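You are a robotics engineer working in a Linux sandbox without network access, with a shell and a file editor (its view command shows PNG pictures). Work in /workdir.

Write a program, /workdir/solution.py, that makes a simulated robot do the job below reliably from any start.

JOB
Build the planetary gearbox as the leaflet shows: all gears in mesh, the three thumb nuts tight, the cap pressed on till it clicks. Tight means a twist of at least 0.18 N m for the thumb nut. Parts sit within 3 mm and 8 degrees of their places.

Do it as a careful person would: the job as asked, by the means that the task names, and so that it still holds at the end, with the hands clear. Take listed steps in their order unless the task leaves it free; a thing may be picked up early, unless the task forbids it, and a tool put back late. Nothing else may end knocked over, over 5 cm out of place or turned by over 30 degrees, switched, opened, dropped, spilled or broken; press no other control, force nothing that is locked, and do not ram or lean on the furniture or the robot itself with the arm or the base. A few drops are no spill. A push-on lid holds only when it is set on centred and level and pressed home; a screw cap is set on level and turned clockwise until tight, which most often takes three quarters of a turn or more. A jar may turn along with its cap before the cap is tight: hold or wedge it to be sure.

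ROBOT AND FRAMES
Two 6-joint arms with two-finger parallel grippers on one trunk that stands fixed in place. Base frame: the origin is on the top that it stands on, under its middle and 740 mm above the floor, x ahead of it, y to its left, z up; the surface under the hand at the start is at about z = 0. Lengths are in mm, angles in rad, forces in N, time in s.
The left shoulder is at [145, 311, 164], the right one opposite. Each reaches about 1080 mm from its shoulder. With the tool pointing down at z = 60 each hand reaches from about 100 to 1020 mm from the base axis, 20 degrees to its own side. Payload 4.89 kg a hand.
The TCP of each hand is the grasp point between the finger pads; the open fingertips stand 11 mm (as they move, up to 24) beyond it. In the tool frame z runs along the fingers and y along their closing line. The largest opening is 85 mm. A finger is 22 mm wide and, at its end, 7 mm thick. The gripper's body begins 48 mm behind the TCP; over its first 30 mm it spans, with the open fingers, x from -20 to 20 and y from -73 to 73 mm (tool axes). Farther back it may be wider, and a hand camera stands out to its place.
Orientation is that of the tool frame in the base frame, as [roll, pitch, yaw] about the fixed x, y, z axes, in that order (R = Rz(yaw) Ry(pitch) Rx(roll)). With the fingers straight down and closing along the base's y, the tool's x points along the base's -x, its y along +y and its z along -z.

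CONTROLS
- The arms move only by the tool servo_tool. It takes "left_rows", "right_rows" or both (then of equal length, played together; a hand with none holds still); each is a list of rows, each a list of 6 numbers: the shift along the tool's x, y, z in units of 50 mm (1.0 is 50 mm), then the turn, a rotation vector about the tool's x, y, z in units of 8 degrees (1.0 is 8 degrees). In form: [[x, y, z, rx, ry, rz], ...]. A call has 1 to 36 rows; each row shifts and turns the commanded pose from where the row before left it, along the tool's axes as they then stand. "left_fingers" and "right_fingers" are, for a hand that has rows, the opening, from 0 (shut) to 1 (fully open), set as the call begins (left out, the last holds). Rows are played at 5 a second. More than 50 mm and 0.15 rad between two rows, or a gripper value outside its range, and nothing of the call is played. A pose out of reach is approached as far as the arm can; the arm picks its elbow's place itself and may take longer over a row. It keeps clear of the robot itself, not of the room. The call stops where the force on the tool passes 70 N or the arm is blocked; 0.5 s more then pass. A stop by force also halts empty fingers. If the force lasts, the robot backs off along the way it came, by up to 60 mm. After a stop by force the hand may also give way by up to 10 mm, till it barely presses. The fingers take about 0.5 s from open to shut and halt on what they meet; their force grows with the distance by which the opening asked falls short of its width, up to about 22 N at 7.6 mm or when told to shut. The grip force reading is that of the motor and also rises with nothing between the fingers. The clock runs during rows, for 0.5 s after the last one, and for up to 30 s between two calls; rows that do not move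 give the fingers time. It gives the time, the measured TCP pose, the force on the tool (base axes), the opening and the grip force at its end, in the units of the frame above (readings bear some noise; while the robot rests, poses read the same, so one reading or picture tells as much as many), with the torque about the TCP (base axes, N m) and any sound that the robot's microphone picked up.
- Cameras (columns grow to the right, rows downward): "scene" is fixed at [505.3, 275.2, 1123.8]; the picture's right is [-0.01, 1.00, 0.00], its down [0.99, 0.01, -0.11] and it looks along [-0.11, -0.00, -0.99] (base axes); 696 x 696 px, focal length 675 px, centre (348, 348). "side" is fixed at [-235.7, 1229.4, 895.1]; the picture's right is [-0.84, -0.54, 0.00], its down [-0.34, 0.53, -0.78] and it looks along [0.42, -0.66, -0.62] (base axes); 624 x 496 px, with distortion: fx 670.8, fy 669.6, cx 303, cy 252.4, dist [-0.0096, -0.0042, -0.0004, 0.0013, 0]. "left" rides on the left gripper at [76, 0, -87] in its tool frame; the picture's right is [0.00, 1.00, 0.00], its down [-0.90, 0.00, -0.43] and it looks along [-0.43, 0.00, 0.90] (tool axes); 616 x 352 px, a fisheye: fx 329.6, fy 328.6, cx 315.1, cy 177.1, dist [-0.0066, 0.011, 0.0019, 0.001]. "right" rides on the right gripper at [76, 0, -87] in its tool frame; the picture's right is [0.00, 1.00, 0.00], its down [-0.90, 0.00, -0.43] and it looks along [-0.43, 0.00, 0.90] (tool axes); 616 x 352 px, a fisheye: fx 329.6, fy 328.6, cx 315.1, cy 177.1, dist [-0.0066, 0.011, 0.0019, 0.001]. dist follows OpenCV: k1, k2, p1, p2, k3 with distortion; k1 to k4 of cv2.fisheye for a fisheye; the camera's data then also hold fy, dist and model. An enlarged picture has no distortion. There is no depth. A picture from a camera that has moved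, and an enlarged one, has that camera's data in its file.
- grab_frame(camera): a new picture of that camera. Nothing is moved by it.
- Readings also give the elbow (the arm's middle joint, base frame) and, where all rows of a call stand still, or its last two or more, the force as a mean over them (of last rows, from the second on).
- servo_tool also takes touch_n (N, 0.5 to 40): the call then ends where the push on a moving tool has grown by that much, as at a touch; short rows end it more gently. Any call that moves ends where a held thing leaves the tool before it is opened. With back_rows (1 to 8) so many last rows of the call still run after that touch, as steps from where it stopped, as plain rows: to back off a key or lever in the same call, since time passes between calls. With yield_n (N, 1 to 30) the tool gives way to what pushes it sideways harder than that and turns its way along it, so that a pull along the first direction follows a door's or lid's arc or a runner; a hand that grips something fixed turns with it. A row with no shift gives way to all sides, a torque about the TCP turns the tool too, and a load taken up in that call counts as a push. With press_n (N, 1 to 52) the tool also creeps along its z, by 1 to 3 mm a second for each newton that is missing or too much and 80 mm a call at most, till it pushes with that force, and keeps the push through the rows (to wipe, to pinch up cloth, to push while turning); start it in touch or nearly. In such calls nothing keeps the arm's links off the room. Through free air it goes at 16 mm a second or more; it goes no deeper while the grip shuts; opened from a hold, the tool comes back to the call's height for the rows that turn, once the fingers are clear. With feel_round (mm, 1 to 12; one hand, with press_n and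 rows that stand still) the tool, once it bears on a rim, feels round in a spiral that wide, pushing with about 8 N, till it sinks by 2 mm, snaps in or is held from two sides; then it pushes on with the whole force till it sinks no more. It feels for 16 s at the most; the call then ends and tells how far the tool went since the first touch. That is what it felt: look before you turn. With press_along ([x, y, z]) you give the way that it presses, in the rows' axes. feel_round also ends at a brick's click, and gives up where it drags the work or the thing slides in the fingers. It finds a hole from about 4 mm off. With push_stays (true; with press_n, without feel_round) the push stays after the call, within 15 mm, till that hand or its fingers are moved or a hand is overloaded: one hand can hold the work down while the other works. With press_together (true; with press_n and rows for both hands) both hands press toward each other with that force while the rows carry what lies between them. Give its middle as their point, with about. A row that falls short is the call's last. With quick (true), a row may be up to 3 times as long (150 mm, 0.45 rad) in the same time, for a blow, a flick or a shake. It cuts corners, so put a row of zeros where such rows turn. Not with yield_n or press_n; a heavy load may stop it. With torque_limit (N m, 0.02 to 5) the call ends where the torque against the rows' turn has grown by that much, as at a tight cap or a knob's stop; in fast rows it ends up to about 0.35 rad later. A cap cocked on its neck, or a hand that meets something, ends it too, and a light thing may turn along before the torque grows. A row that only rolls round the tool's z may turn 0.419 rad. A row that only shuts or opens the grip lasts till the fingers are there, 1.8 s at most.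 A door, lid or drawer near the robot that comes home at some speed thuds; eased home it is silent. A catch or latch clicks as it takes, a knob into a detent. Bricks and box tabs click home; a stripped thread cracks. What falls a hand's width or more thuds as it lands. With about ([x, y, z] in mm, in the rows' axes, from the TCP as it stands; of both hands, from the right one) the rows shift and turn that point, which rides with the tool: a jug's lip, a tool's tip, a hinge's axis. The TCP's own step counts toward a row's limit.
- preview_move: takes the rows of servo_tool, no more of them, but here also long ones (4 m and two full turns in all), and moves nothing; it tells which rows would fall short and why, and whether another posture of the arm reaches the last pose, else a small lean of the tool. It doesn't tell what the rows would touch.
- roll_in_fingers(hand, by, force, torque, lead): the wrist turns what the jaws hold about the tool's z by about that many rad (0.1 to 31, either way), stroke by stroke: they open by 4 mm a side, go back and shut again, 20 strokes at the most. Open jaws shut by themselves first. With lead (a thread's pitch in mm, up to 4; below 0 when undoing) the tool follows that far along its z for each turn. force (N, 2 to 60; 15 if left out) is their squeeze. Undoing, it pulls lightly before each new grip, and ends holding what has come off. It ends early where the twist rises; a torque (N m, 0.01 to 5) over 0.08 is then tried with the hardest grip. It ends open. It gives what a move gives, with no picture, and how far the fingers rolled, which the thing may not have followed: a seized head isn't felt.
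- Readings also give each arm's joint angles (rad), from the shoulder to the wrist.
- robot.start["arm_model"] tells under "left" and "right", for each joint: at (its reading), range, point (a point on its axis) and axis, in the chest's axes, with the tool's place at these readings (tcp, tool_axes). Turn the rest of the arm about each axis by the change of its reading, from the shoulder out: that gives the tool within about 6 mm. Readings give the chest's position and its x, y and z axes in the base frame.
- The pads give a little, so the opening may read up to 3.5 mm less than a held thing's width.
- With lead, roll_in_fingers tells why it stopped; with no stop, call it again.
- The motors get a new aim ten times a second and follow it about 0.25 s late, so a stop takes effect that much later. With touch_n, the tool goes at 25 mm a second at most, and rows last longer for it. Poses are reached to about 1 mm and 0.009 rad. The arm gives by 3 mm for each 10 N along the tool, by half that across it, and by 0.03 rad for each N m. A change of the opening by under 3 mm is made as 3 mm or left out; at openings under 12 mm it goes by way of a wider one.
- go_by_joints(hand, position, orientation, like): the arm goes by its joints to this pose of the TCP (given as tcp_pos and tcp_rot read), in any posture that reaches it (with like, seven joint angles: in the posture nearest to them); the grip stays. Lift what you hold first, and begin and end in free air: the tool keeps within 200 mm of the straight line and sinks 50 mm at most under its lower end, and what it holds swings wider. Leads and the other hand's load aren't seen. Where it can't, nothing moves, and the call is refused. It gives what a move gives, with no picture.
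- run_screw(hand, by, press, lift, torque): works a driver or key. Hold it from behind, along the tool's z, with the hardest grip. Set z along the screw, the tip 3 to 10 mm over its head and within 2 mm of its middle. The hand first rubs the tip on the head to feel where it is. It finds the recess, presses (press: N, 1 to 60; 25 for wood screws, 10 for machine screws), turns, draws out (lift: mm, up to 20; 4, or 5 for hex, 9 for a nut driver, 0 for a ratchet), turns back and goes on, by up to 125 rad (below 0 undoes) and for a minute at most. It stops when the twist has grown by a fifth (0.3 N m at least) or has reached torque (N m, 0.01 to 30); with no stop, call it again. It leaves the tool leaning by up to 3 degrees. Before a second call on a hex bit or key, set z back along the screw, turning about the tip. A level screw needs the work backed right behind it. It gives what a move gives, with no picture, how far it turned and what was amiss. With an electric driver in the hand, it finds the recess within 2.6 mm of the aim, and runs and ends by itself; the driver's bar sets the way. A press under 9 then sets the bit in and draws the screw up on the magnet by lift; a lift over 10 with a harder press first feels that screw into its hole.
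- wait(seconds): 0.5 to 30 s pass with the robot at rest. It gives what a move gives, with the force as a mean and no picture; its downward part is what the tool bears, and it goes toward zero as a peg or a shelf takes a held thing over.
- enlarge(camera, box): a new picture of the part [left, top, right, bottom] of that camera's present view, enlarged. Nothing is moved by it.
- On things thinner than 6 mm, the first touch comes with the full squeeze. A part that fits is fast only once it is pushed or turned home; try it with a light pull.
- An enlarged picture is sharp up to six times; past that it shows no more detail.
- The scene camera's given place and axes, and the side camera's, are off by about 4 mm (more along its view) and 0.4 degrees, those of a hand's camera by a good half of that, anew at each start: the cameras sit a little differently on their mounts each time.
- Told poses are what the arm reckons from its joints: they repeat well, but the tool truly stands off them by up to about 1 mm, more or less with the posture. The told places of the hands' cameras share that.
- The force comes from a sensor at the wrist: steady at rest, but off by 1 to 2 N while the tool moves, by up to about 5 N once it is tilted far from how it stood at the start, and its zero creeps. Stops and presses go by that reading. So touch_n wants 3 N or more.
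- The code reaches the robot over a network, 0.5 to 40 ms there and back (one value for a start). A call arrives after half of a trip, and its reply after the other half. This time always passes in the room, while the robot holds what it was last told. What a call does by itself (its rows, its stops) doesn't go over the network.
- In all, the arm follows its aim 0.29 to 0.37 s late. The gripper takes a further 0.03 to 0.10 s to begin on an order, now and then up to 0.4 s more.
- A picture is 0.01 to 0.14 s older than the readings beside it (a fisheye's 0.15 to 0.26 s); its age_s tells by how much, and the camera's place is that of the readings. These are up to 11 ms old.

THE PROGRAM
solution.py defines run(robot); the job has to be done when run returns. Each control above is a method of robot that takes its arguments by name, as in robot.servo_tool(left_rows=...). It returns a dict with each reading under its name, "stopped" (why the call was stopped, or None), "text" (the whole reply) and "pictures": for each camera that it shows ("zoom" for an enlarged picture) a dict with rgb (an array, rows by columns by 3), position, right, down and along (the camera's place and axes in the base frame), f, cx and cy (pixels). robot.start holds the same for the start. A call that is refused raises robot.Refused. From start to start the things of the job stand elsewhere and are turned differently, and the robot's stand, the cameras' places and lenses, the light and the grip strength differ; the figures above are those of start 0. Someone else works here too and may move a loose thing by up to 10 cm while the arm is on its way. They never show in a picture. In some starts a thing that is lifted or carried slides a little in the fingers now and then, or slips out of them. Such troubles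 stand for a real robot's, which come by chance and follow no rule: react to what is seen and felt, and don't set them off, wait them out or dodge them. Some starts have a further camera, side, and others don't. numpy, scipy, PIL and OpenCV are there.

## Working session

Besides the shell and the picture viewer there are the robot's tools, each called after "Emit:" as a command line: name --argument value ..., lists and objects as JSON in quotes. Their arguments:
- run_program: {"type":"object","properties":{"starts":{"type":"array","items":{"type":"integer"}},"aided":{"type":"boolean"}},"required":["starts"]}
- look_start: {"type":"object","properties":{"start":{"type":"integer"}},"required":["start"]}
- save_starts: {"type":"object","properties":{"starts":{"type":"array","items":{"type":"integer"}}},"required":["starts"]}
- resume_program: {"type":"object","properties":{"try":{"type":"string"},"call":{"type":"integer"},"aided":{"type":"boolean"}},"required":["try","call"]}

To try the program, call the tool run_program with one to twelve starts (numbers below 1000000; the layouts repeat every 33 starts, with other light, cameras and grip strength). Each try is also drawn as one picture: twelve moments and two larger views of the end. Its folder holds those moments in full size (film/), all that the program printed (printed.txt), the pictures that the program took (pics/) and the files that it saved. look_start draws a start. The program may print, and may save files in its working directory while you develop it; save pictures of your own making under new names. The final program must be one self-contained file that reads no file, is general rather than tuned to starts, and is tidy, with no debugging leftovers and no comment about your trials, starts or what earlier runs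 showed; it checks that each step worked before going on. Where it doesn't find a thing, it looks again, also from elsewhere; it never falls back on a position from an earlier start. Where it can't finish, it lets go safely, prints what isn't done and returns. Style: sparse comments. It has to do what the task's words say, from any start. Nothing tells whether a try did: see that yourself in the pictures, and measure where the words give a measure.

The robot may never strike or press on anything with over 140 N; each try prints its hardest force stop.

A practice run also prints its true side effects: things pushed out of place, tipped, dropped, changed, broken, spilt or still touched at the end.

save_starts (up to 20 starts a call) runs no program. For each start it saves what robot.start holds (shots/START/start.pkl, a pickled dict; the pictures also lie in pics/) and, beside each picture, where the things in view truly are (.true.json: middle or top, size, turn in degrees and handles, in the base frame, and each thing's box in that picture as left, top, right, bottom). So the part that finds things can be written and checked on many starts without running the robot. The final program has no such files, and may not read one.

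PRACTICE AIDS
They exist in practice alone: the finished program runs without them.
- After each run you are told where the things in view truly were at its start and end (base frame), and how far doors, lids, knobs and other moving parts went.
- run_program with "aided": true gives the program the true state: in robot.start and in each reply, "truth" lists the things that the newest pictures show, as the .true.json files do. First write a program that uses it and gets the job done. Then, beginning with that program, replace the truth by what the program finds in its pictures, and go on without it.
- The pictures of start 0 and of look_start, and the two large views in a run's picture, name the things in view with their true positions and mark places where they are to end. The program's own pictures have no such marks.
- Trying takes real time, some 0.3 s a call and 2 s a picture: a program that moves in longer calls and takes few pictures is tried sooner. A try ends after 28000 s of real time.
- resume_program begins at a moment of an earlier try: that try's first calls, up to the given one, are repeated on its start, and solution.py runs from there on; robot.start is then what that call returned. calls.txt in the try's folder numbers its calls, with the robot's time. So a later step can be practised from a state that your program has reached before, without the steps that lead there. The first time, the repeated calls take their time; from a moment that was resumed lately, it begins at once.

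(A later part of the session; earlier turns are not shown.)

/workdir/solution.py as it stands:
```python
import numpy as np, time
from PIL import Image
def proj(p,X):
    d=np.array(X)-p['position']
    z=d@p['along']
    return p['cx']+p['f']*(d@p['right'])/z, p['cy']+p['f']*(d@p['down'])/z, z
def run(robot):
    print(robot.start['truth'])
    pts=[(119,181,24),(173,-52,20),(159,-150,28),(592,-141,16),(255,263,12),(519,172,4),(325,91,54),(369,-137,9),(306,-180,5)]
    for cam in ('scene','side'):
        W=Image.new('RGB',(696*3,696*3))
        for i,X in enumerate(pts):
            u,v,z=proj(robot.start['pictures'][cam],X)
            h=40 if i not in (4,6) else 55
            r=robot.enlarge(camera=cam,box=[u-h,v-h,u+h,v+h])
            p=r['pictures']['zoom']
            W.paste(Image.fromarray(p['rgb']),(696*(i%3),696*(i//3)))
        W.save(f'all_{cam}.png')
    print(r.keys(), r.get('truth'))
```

View /workdir/runs/004_start1/all_scene.png

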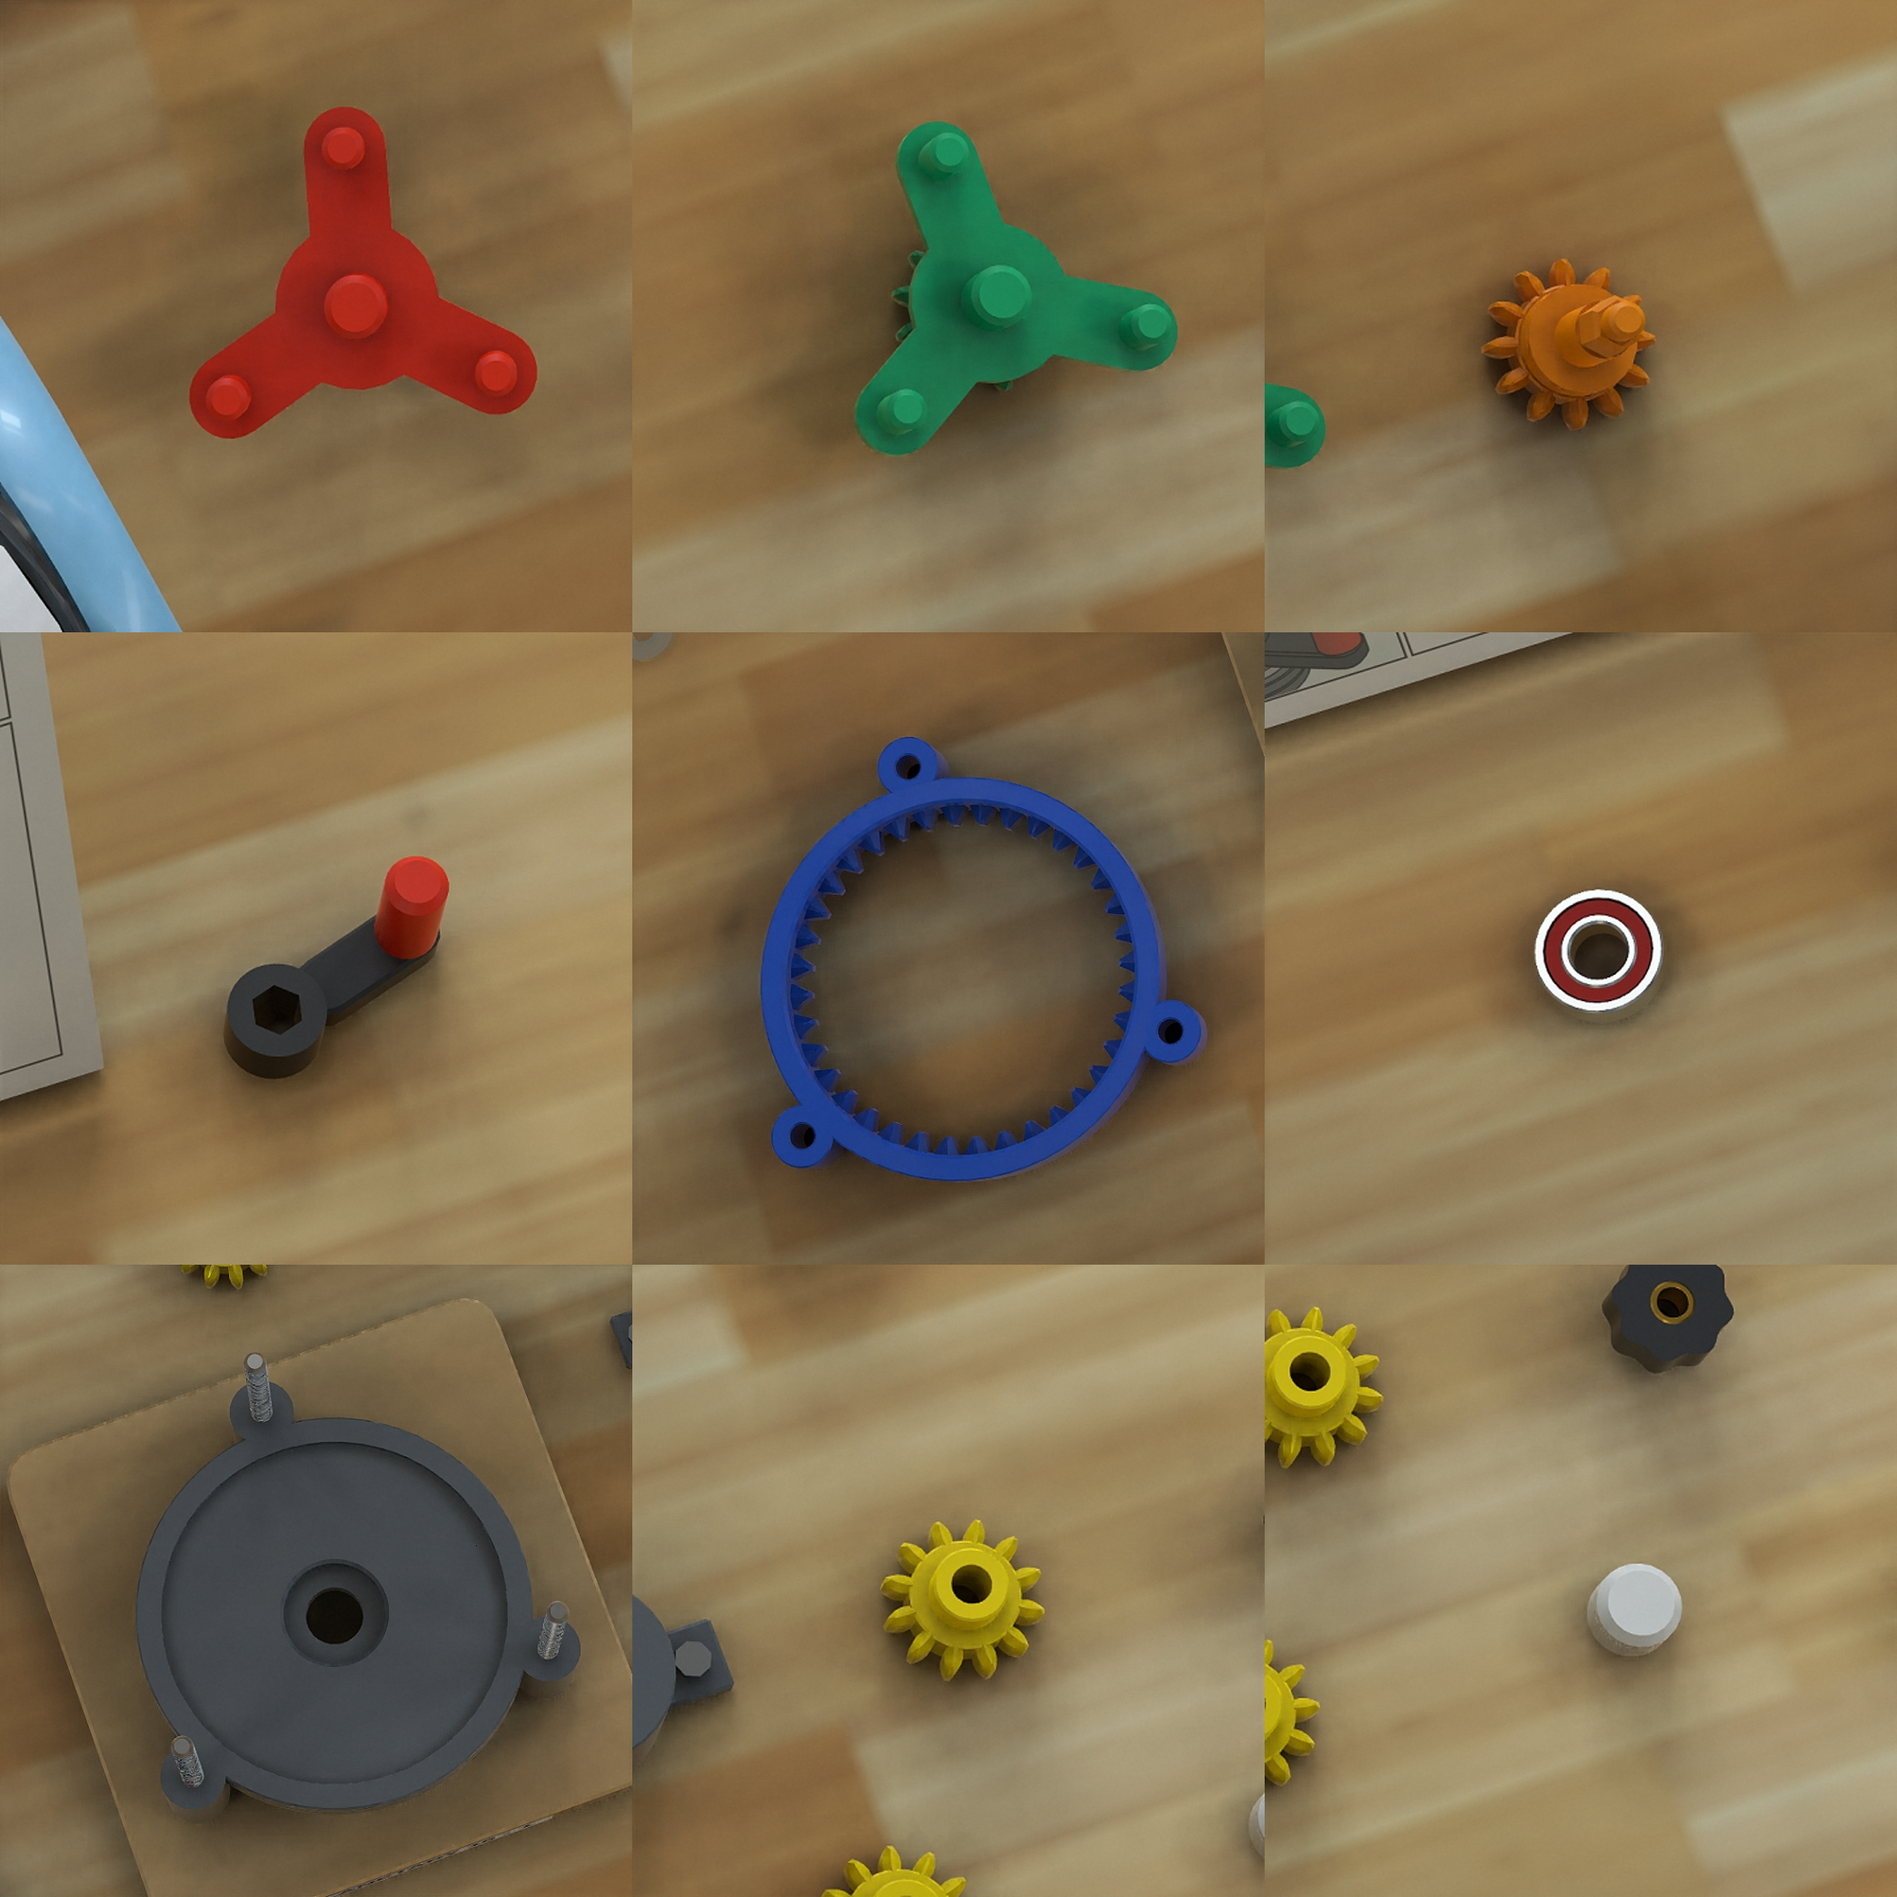

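View /workdir/runs/004_start1/all_side.png

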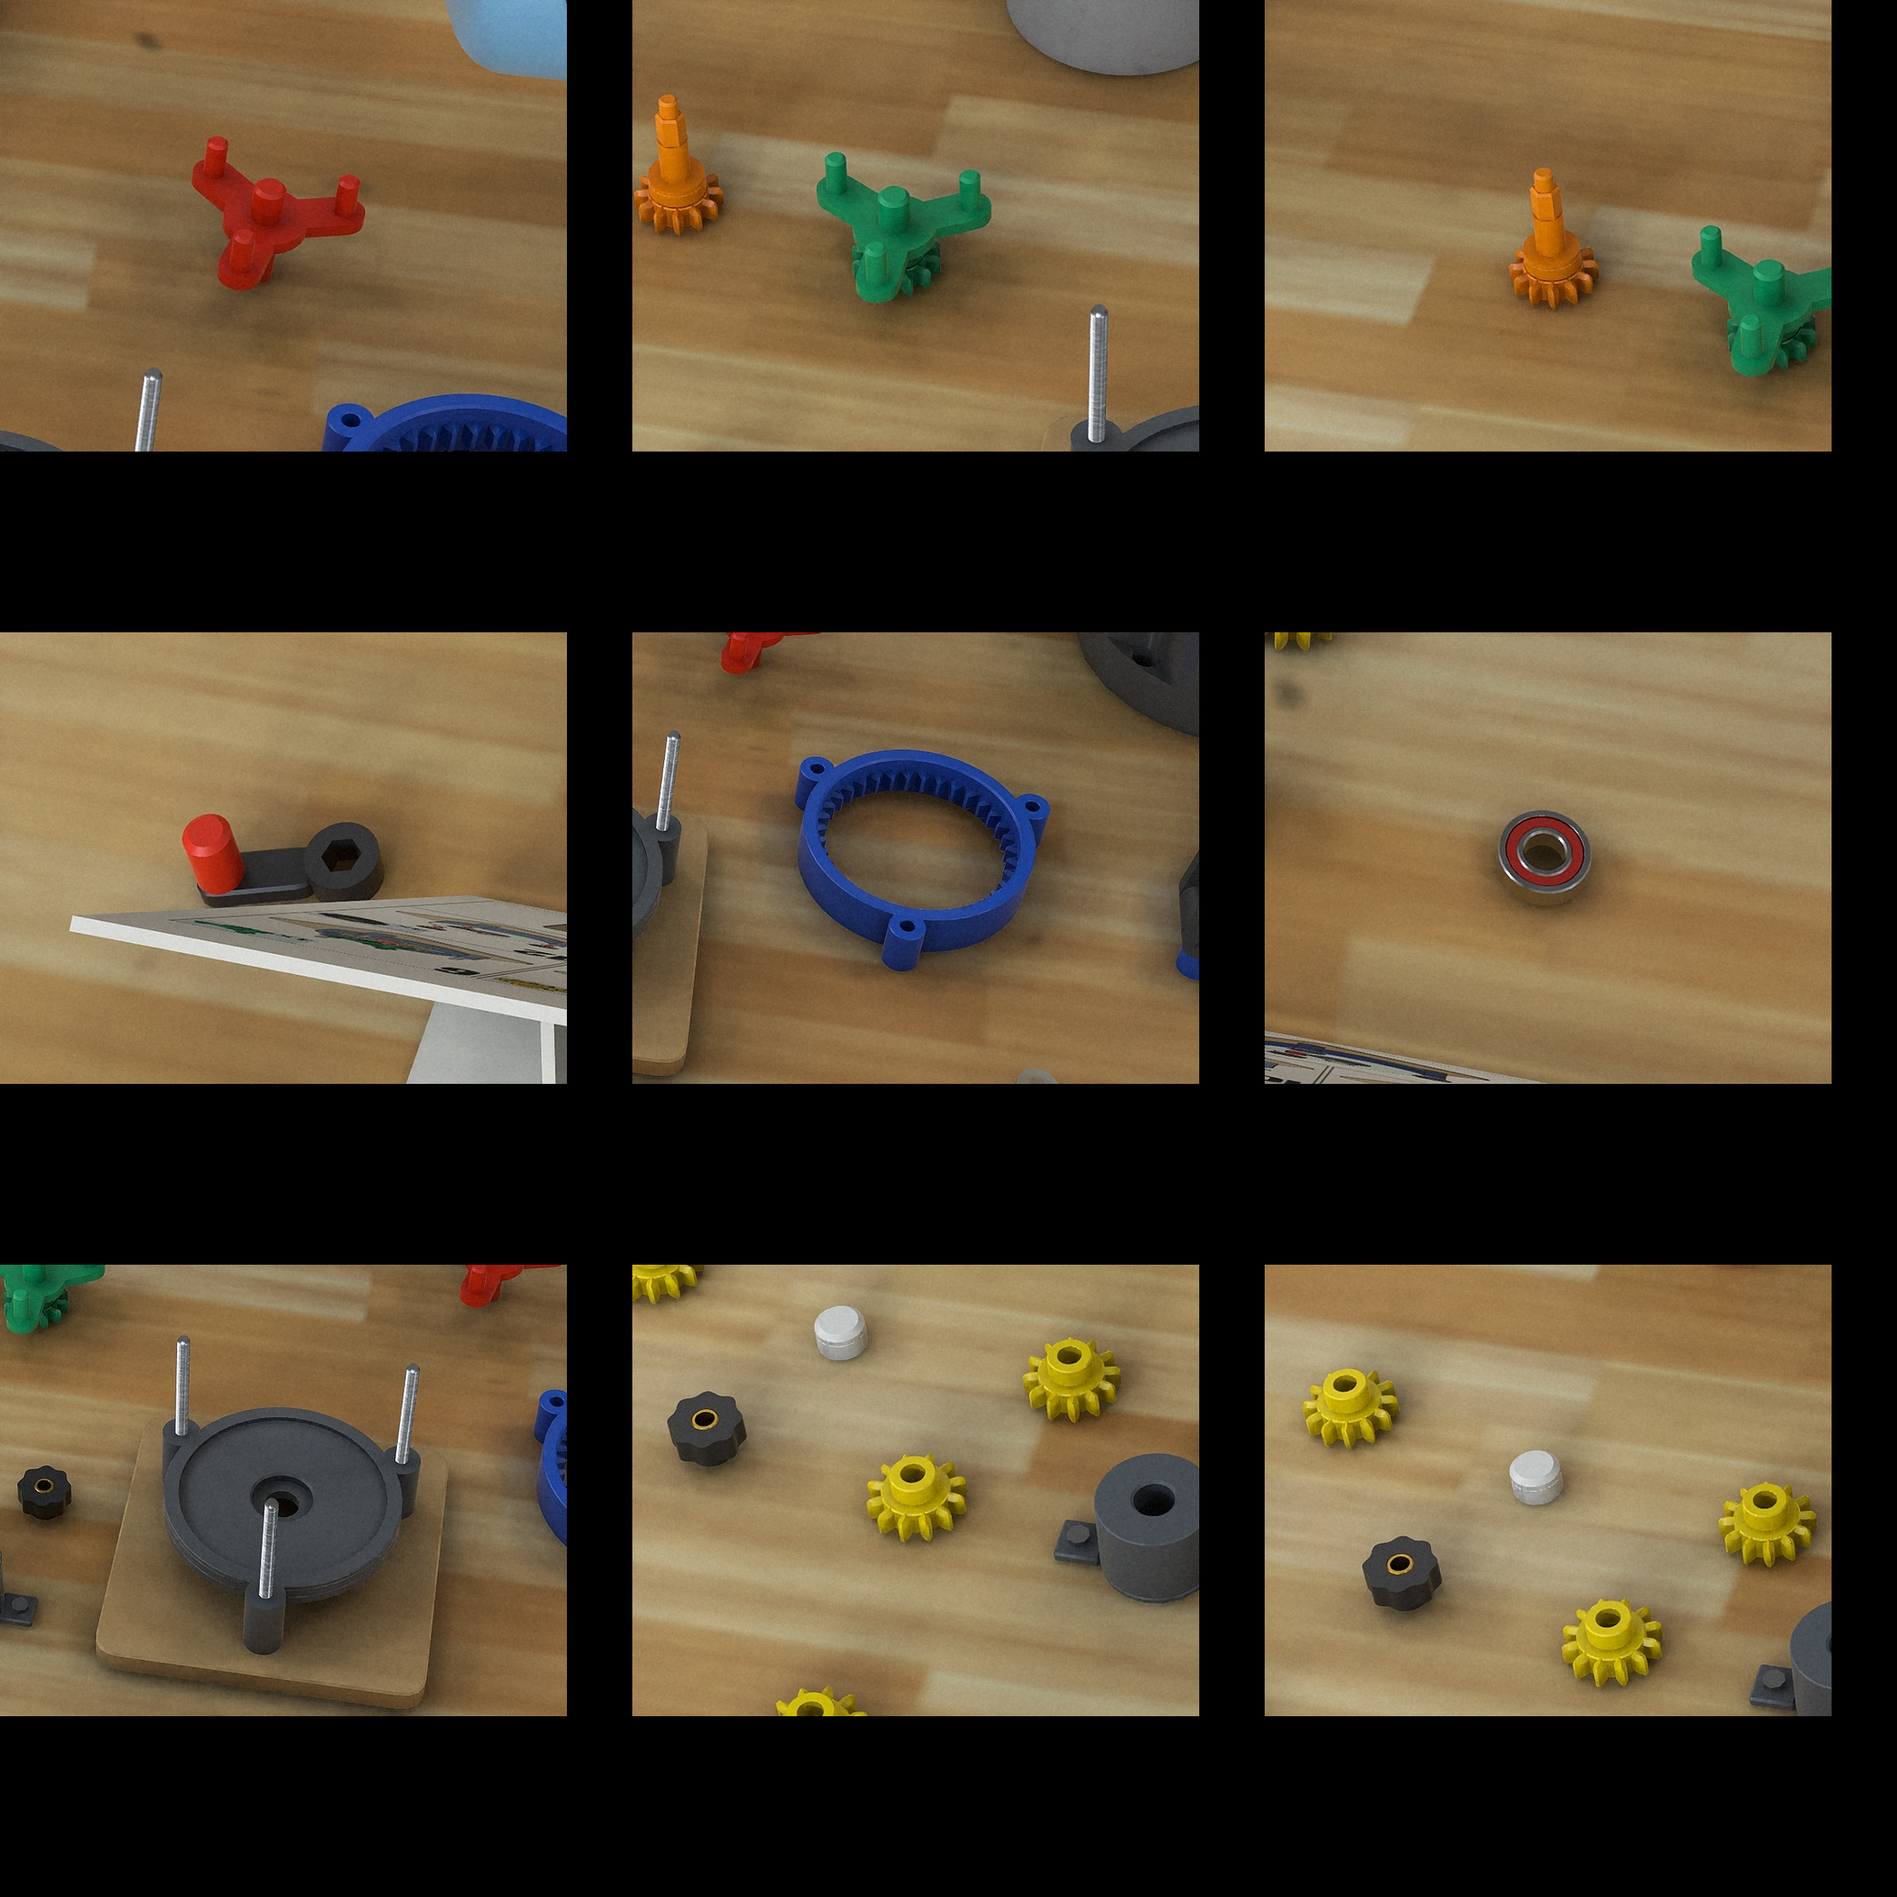

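View /workdir/runs/004_start1/film.png

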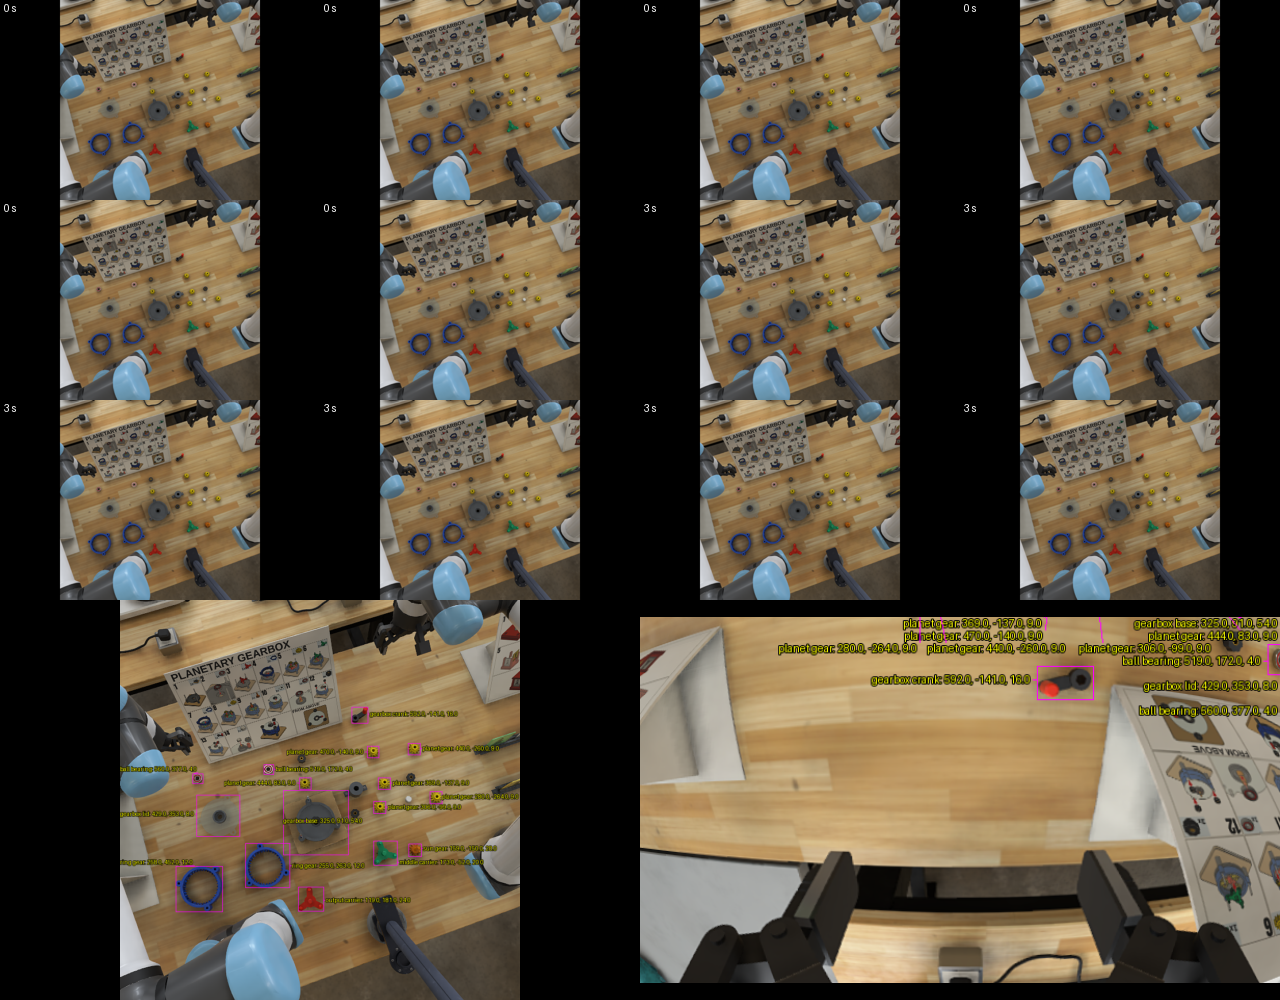

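```bash
cd /workdir; python3 -c "
import json,pickle,numpy as np
for s in range(33):
    T={}
    for c in ('scene','side','left','right'):
        for t in json.load(open(f'shots/{s}/pics/000_{c}.true.json'))['things']:
            T[(t['name'],tuple(t['centre']))]=t
    ab={'gearbox base':'B','ring gear':'R','output carrier':'OC','middle carrier':'MC','planet gear':'p','sun gear':'S','gearbox lid':'L','ball bearing':'b','gearbox crank':'C'}
    print(s,len(T),' '.join(f\"{ab.get(t['name'],t['name'])}({t['centre'][0]:.0f},{t['centre'][1]:.0f}\"+(f\",y{t['yaw']:.0f}\" if t['name']=='gearbox base' else '')+(f\",tilt{t['tilt']}\" if t['tilt'] else '')+(f\",z{t['foot_top_z'][0]}\" if t['foot_top_z'][0] else '')+')' for t in T.values()))
sz=set()
for s in range(33):
    for t in json.load(open(f'shots/{s}/pics/000_scene.true.json'))['things']: sz.add((t['name'],tuple(t['size'])))
    d=pickle.load(open(f'shots/{s}/start.pkl','rb'))
    sz.add(('arm',tuple(d['arm_model']['left']['point'][0]),tuple(d['arm_model']['right']['point'][0]), round(d['chest position'][2])))
print(sz)
"
```

```text
0 16 B(307,279,y-91) R(224,482) R(160,670) OC(455,352) MC(638,72) p(470,-8) p(192,209) p(177,295) p(485,160) p(496,93) p(478,252) S(138,-66) L(392,495) b(356,609) b(439,605) C(99,161)
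1 16 B(325,91,y-89) R(255,263) R(258,452) OC(119,181) MC(173,-52) p(369,-137) p(444,83) p(470,-140) p(440,-260) p(280,-264) p(306,-99) S(159,-150) L(429,353) b(560,377) b(519,172) C(592,-141)
2 16 B(329,64,y-83) R(249,267) R(228,445) OC(96,46) MC(238,-226) p(203,-138) p(185,56) p(456,93) p(476,188) p(257,-339) p(432,-211) S(338,-298) L(417,312) b(561,462) b(453,485) C(275,-105)
3 16 B(410,-6,y21) R(145,111) R(365,326) OC(467,-175) MC(357,-288) p(254,-112) p(108,-132) p(38,-213) p(430,-275) p(165,-246) p(245,-24) S(260,-170) L(629,354) b(433,183) b(318,190) C(229,-339)
4 16 B(317,18,y-92) R(182,213) R(256,408) OC(421,166) MC(434,-182) p(436,62) p(323,-343) p(461,-68) p(244,-222) p(323,-186) p(530,-195) S(81,-152) L(414,294) b(380,421) b(552,360) C(168,-366)
5 16 B(270,50,y-90) R(199,220) R(258,408) OC(118,67) MC(324,-237) p(327,-312) p(89,-18) p(265,-330) p(385,114) p(161,-77) p(193,-198) S(285,-427) L(375,263) b(513,469) b(489,407) C(275,-69)
6 16 B(312,-97,y94) R(143,33) R(620,226) OC(396,-296) MC(404,-579) p(173,-104) p(364,-381) p(225,-230) p(445,-414) p(297,-390) p(540,-453) S(302,-272) L(354,93) b(244,280) b(265,221) C(471,-358)
7 16 B(374,18,y-77) R(170,184) R(303,355) OC(588,-298) MC(312,-420) p(401,-260) p(179,52) p(104,-68) p(224,-156) p(453,-396) p(232,-95) S(192,-286) L(574,344) b(436,201) b(296,176) C(40,-129)
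8 16 B(216,-38,y-85) R(192,135) R(0,228) OC(213,-333) MC(332,-286) p(186,-205) p(287,-513) p(218,-459) p(64,102) p(251,-156) p(55,-166) S(408,-175) L(366,185) b(319,366) b(435,325) C(99,-297)
9 16 B(311,199,y-93) R(216,376) R(189,559) OC(481,7) MC(474,107) p(273,53) p(155,202) p(285,-119) p(358,-29) p(131,116) p(406,-112) S(512,-96) L(393,420) b(386,567) b(633,474) C(165,-82)
10 16 B(320,298,y-91) R(292,485) R(127,640) OC(165,277) MC(346,-139) p(433,7) p(274,156) p(64,-68) p(295,79) p(206,-155) p(201,146) S(552,-50) L(448,521) b(181,444) b(405,684) C(446,207)
11 16 B(167,-37,y-7) R(259,123) R(205,289) OC(314,-168,tilt3,z3.0) MC(484,-419) p(436,-184) p(193,-352) p(336,-494) p(412,-362) p(24,-242) p(152,-530) S(45,-146) L(354,-21) b(366,316) b(419,242) C(205,-259)
12 16 B(242,178,y-89) R(517,431) R(313,457) OC(368,-50,z6.0) MC(458,-235) p(248,-246) p(329,-368) p(408,-327) p(135,-120) p(360,-149) p(135,-254) S(270,-59) L(407,123) b(399,234) b(482,308) C(226,-365)
13 16 B(323,46,y-91) R(161,275) R(282,420) OC(482,60) MC(359,-290) p(104,107) p(116,-48) p(510,-163) p(183,79) p(123,-217) p(185,4) S(452,-99) L(464,283) b(519,411) b(473,460) C(514,-279)
14 16 B(390,19,y152) R(188,137) R(193,302) OC(597,-298) MC(268,-256) p(94,-90) p(460,-200) p(133,-202) p(125,-21) p(345,-373) p(371,-262) S(247,-132) L(448,256) b(312,191) b(293,388) C(545,-404)
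15 16 B(278,145,y-88) R(223,304) R(263,471) OC(215,-257) MC(418,-285) p(425,204) p(397,28) p(108,152) p(127,-42) p(60,91) p(497,-82) S(119,-186) L(396,306) b(442,427) b(488,512) C(248,6)
16 16 B(300,-9,y-97) R(104,125) R(237,330) OC(448,82) MC(336,-274) p(508,-12) p(224,-427) p(135,0) p(459,-447) p(423,-337) p(489,-201) S(213,-147) L(583,296) b(413,366) b(325,192) C(32,-235)
17 16 B(205,98,y-92) R(197,256) R(272,458) OC(358,127) MC(477,-242) p(82,-123) p(292,-118) p(331,46) p(505,-34) p(499,-111) p(416,-155) S(387,-310) L(461,279) b(471,428) b(400,528) C(195,-231)
18 16 B(342,190,y-66) R(231,384) R(198,563) OC(305,11) MC(500,-183) p(170,129) p(85,-202) p(95,-118) p(509,-87) p(161,-47) p(509,-8) S(134,50) L(396,398) b(396,606) b(563,581) C(270,-179)
19 16 B(356,-67,y27) R(144,-40) R(113,181) OC(568,-398) MC(429,-365) p(503,-159) p(253,-442) p(168,-264) p(254,-264) p(420,-545) p(450,-285) S(483,-218) L(326,198) b(353,323) b(455,150) C(333,-454)
20 16 B(318,25,y-9) R(292,185) R(109,220) OC(474,-109) MC(275,-197) p(106,-17) p(155,-183) p(397,-325) p(516,-366) p(489,60) p(504,-260) S(279,-422) L(433,208) b(439,363) b(499,328) C(192,-435)
21 16 B(323,220,y169) R(292,385) R(234,548) OC(479,44) MC(133,189) p(237,-237) p(574,-34) p(327,-147) p(505,125) p(166,52) p(120,-182) S(89,71) L(461,409) b(470,549) b(557,574) C(423,-170)
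22 16 B(254,73,y89) R(161,234) R(272,416) OC(327,-171,tilt55,z-15.0) MC(277,-337) p(161,-292) p(116,41) p(193,-169) p(23,-181) p(406,-98) p(161,-43) S(262,-233) L(403,241) b(507,416) b(435,422) C(478,-237)
23 16 B(324,12,y-91) R(299,167) R(235,369) OC(293,-144) MC(342,-330) p(319,-445) p(181,-78) p(189,75) p(519,-21) p(255,-263) p(485,-298) S(517,-119) L(467,299) b(386,423) b(576,429) C(433,-415)
24 16 B(185,-49,y161) R(245,144) R(224,316) OC(367,-88) MC(234,-432) p(400,-432) p(142,-195) p(416,-337) p(443,-240) p(514,-412) p(244,-243) S(468,-157) L(409,219) b(483,16) b(578,350) C(450,-53)
25 16 B(311,288,y-79) R(261,473) R(306,663) OC(81,179) MC(329,7) p(411,73) p(172,193) p(284,119) p(493,221) p(445,278) p(272,-92) S(231,-6) L(417,501) b(442,643) b(517,695) C(116,83)
26 16 B(320,-100,y-90) R(282,81) R(221,264) OC(407,-224) MC(488,-54) p(330,-361) p(550,-470) p(362,-450) p(93,-295) p(226,-429) p(204,-511) S(502,-264) L(447,117) b(415,311) b(631,206) C(100,-539)
27 16 B(310,48,y-91) R(213,235) R(262,422) OC(294,-92) MC(326,-420) p(443,63) p(207,-145) p(150,116) p(462,142) p(427,-161) p(188,-283) S(85,-71) L(384,268) b(348,168) b(438,480) C(518,-293)
28 16 B(192,-32,y171) R(260,133) R(194,283) OC(369,-281) MC(32,-279) p(337,21) p(422,-90) p(230,-184) p(504,-294) p(130,-171) p(231,-382) S(205,-319) L(434,182) b(576,323) b(295,238) C(486,-216)
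29 16 B(274,9,y-168) R(292,185) R(234,364) OC(476,-214) MC(435,-348) p(284,-313) p(242,-381) p(346,-266) p(490,29) p(81,-180) p(134,-84) S(390,-477) L(479,170) b(102,98) b(360,326) C(317,-185)
30 16 B(160,0,y-98) R(292,185) R(220,378) OC(389,69) MC(352,-94) p(401,-262) p(89,-139) p(150,-200) p(323,-423) p(146,-264) p(268,-166) S(441,-485) L(450,240) b(418,405) b(345,361) C(471,-243)
31 16 B(303,20,y-86) R(292,185) R(381,352) OC(262,-120) MC(363,-266) p(241,-229) p(543,-265) p(156,-274) p(147,-61) p(54,-73) p(503,-96) S(487,-371) L(448,221) b(69,185) b(603,266) C(270,-337)
32 16 B(320,100,y-90) R(98,182) R(232,368) OC(368,-50,z6.0) MC(350,-364) p(451,74) p(347,-287) p(489,-308) p(273,-76) p(458,-48) p(229,-234) S(470,-146) L(419,295) b(427,486) b(635,460) C(585,-79)
{('gearbox base', (150.0, 150.0, 109.0)), ('output carrier', (68.0, 61.0, 47.0)), ('ball bearing', (28.0, 28.0, 8.0)), ('sun gear', (34.0, 34.0, 56.0)), ('arm', (60.0, 420.0, 0.0), (60.0, -420.0, 0.0), 164), ('planet gear', (34.0, 34.0, 18.0)), ('middle carrier', (68.0, 61.0, 40.0)), ('ring gear', (121.0, 124.0, 24.0)), ('gearbox crank', (54.0, 22.0, 32.0)), ('gearbox lid', (121.0, 124.0, 15.0))}
```

```bash
cd /workdir; cat > ortho.py <<'EOF'
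import pickle, numpy as np, cv2, sys
from PIL import Image, ImageDraw
def ortho(p,x0,x1,y0,y1,res,z=0):
    xs=np.arange(x1,x0,-res); ys=np.arange(y1,y0,-res)
    X,Y=np.meshgrid(xs,ys,indexing='ij')
    d=np.stack([X,Y,X*0+z],-1)-p['position']
    w=d@p['along']
    u=p['cx']+p['f']*(d@p['right'])/w; v=p['cy']+p.get('fy',p['f'])*(d@p['down'])/w
    return cv2.remap(p['rgb'],(u-.5).astype('f4'),(v-.5).astype('f4'),cv2.INTER_LINEAR)
if __name__=='__main__':
    S=[6,8,9,10,21,24,25,26,28,32,11,19]
    W=Image.new('RGB',(600*3,367*4))
    for i,s in enumerate(S):
        d=pickle.load(open(f'shots/{s}/start.pkl','rb'))
        im=Image.fromarray(ortho(d['pictures']['scene'],-200,900,-900,900,3))
        ImageDraw.Draw(im).text((5,5),str(s),fill='red',font_size=24)
        W.paste(im,(600*(i%3),367*(i//3)))
    W.save('view/o.png')
EOF
python3 ortho.py
```

```text
(no output)
```

View /workdir/view/o.png

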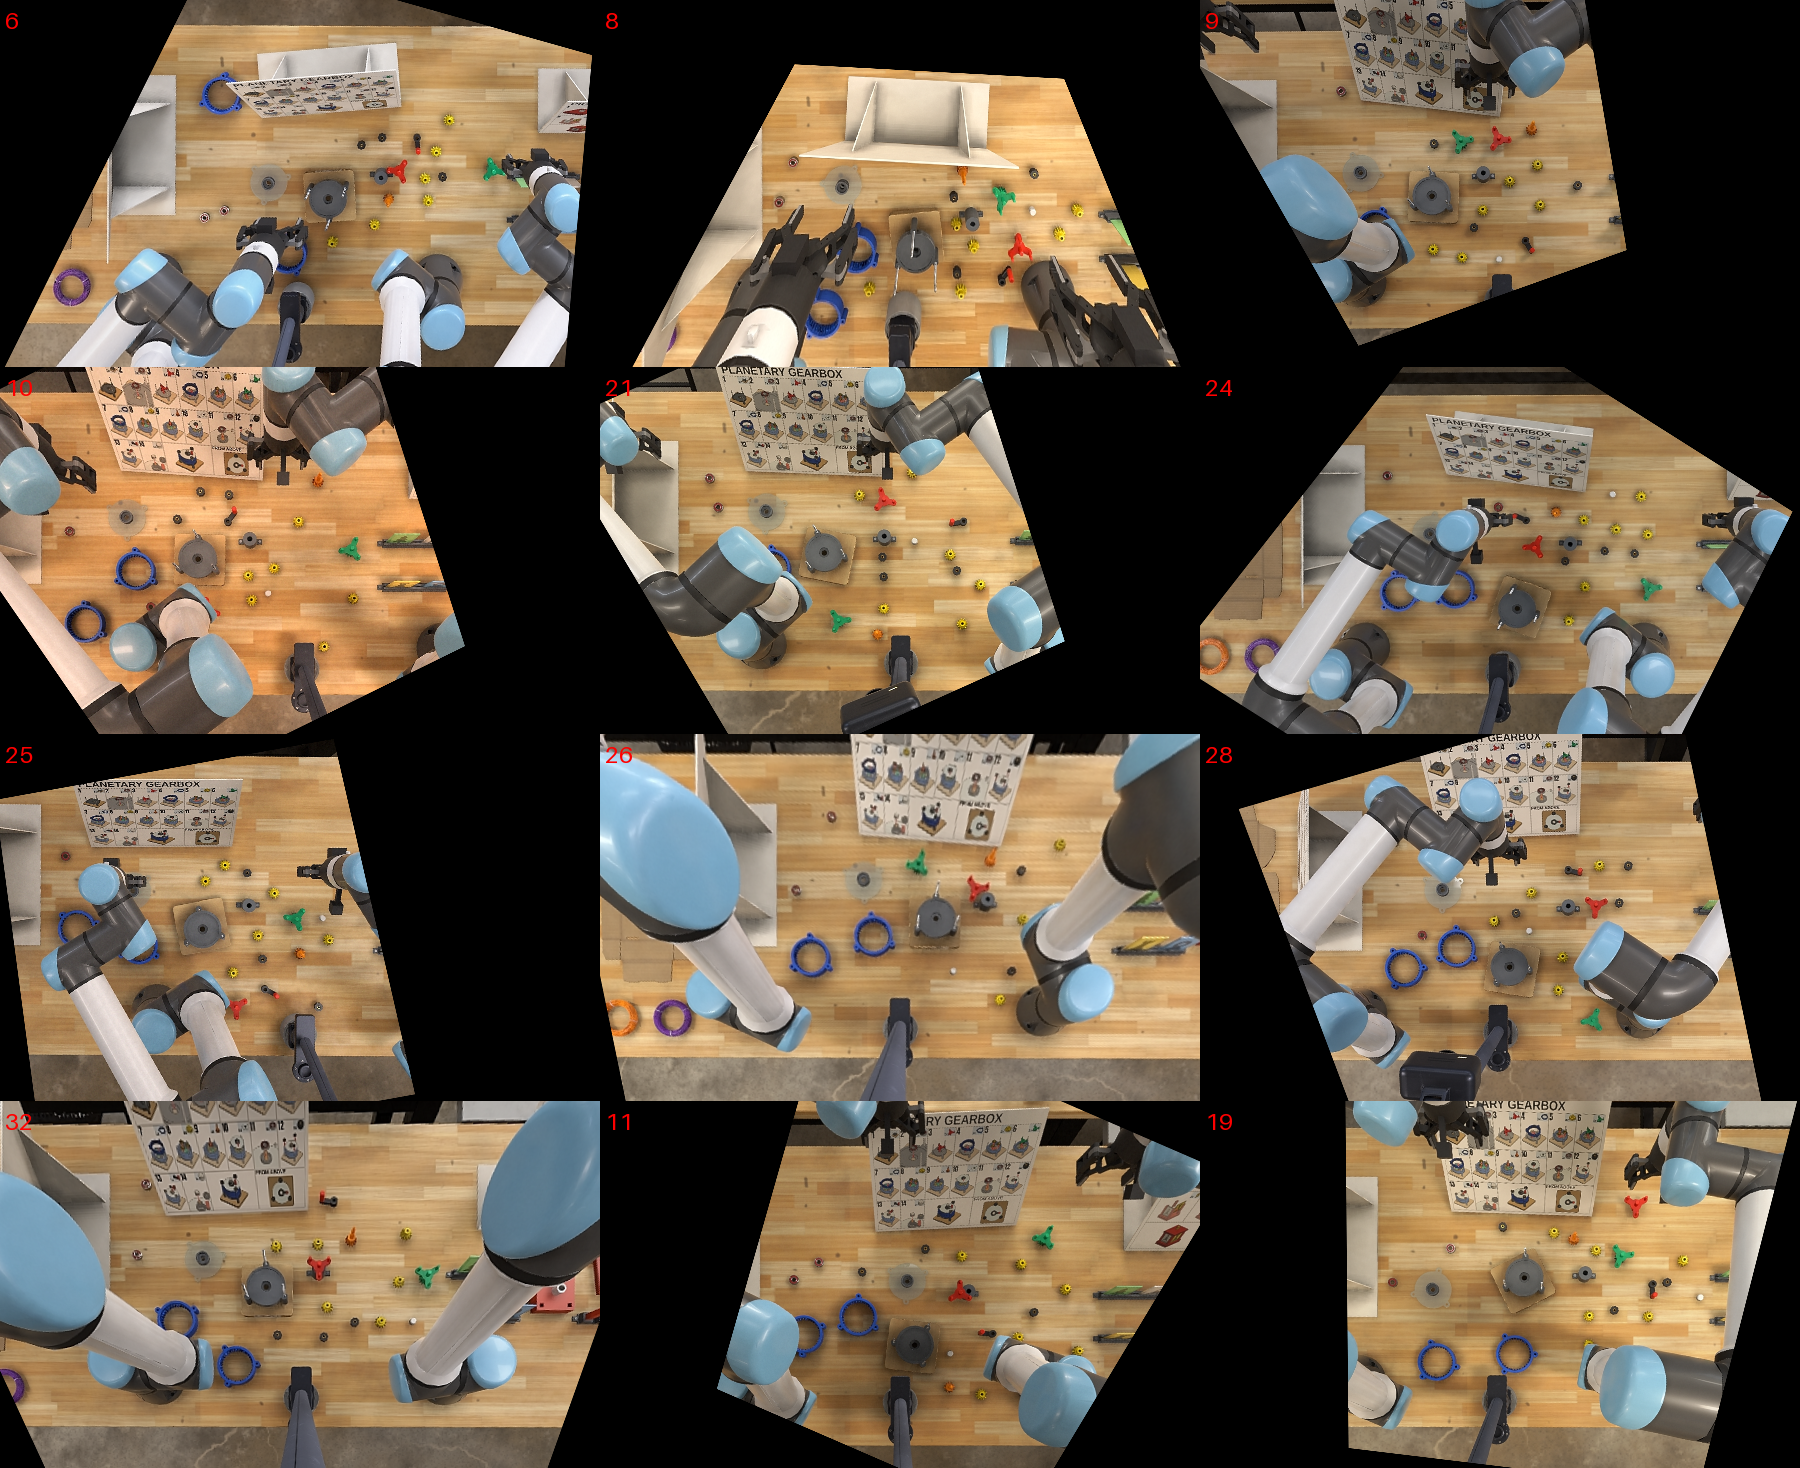

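```bash
cd /workdir
cat > dev0.py <<'EOF'
import numpy as np, time, pickle
from scipy.spatial.transform import Rotation as Rot
def down(yaw):
    c,s=np.cos(yaw),np.sin(yaw)
    return np.array([[c,s,0],[s,-c,0],[0,0,-1.]])
class H:
    def __init__(s,robot,n):
        s.r=robot; s.n=n; s.take(robot.start)
    def take(s,r):
        s.last=r; s.p=np.array(r[s.n+'_tcp_pos']); s.R=Rot.from_euler('xyz',r[s.n+'_tcp_rot']).as_matrix(); s.w=r[s.n+'_width']; s.F=np.array(r[s.n+'_force'])
    def rows(s,rows,fingers=None,**k):
        a={s.n+'_rows':[list(map(float,x)) for x in rows]}
        if fingers is not None: a[s.n+'_fingers']=fingers/85
        t=time.time()
        r=s.r.servo_tool(**a,**k); s.take(r); s.dt=time.time()-t
        return r
    def go(s,p,R=None,step=40,still=0,**k):
        R=s.R if R is None else R
        p=np.array(p,float)
        rv=Rot.from_matrix(s.R.T@R).as_rotvec()
        n=int(max(1,np.ceil(np.linalg.norm(p-s.p)/step),np.ceil(np.linalg.norm(rv)/.14)))
        rows=[];Rc=s.R
        for i in range(n):
            rows.append([*(Rc.T@(p-s.p)/n/50),*(rv/n/np.radians(8))]); Rc=Rc@Rot.from_rotvec(rv/n).as_matrix()
        rows+=[[0]*6]*still
        for i in range(0,len(rows),36): r=s.rows(rows[i:i+36],**k)
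        print('go',p,'err',(s.p-p).round(2),np.degrees(Rot.from_matrix(s.R@R.T).as_rotvec()).round(2),'n',n,'dt %.2f'%s.dt,'clock',r['clock'],'F',s.F,'w',s.w,r['stopped'])
        return r
EOF
cat dev0.py > solution.py; cat >> solution.py <<'EOF'
def run(robot):
    h=H(robot,'right')
    r=h.go([500,-241,300]); print(r['text']); print(r.keys(), r['pictures'].keys())
    h.go([369,-137,90],down(np.pi))
    r=h.rows([[0]*6]); print(h.p)
    r=h.rows([[0]*6]*3); print(h.p, r['text'])
    h.go([369,-137,90],down(np.pi))
    h.go([369.3,-137,90],down(np.pi))
    h.go([369.3,-137.2,90],down(np.pi))
    t=time.time(); r=robot.grab_frame(camera='right'); print(time.time()-t, r['text'],{k:(v if k!='rgb' else v.shape) for k,v in r['pictures']['right'].items()})
    for box in ([215,100,415,260],[0,0,616,352],[450,20,600,170],[265,127,365,227]):
        t=time.time(); r=robot.enlarge(camera='right',box=box); print(time.time()-t,r['text'],{k:(v if k!='rgb' else v.shape) for k,v in r['pictures']['zoom'].items()})
    h.go([369,-137,40],fingers=30)
    h.go([369,-137,30],step=5)
    robot.grab_frame(camera='right')
    r=h.rows([[0]*6],fingers=0); print(r['text'])
    robot.grab_frame(camera='right')
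    h.go([369,-137,150])
    robot.enlarge(camera='right',box=[190,150,440,352])
    t=time.time(); r=robot.preview_move(right_rows=[[3,0,0,0,0,0],[3,0,0,0,0,0],[0,3,0,0,0,0],[0,0,2,0,0,0],[3,0,0,0,0,0]]); print(time.time()-t,r)
EOF
```

```text
(no output)
```

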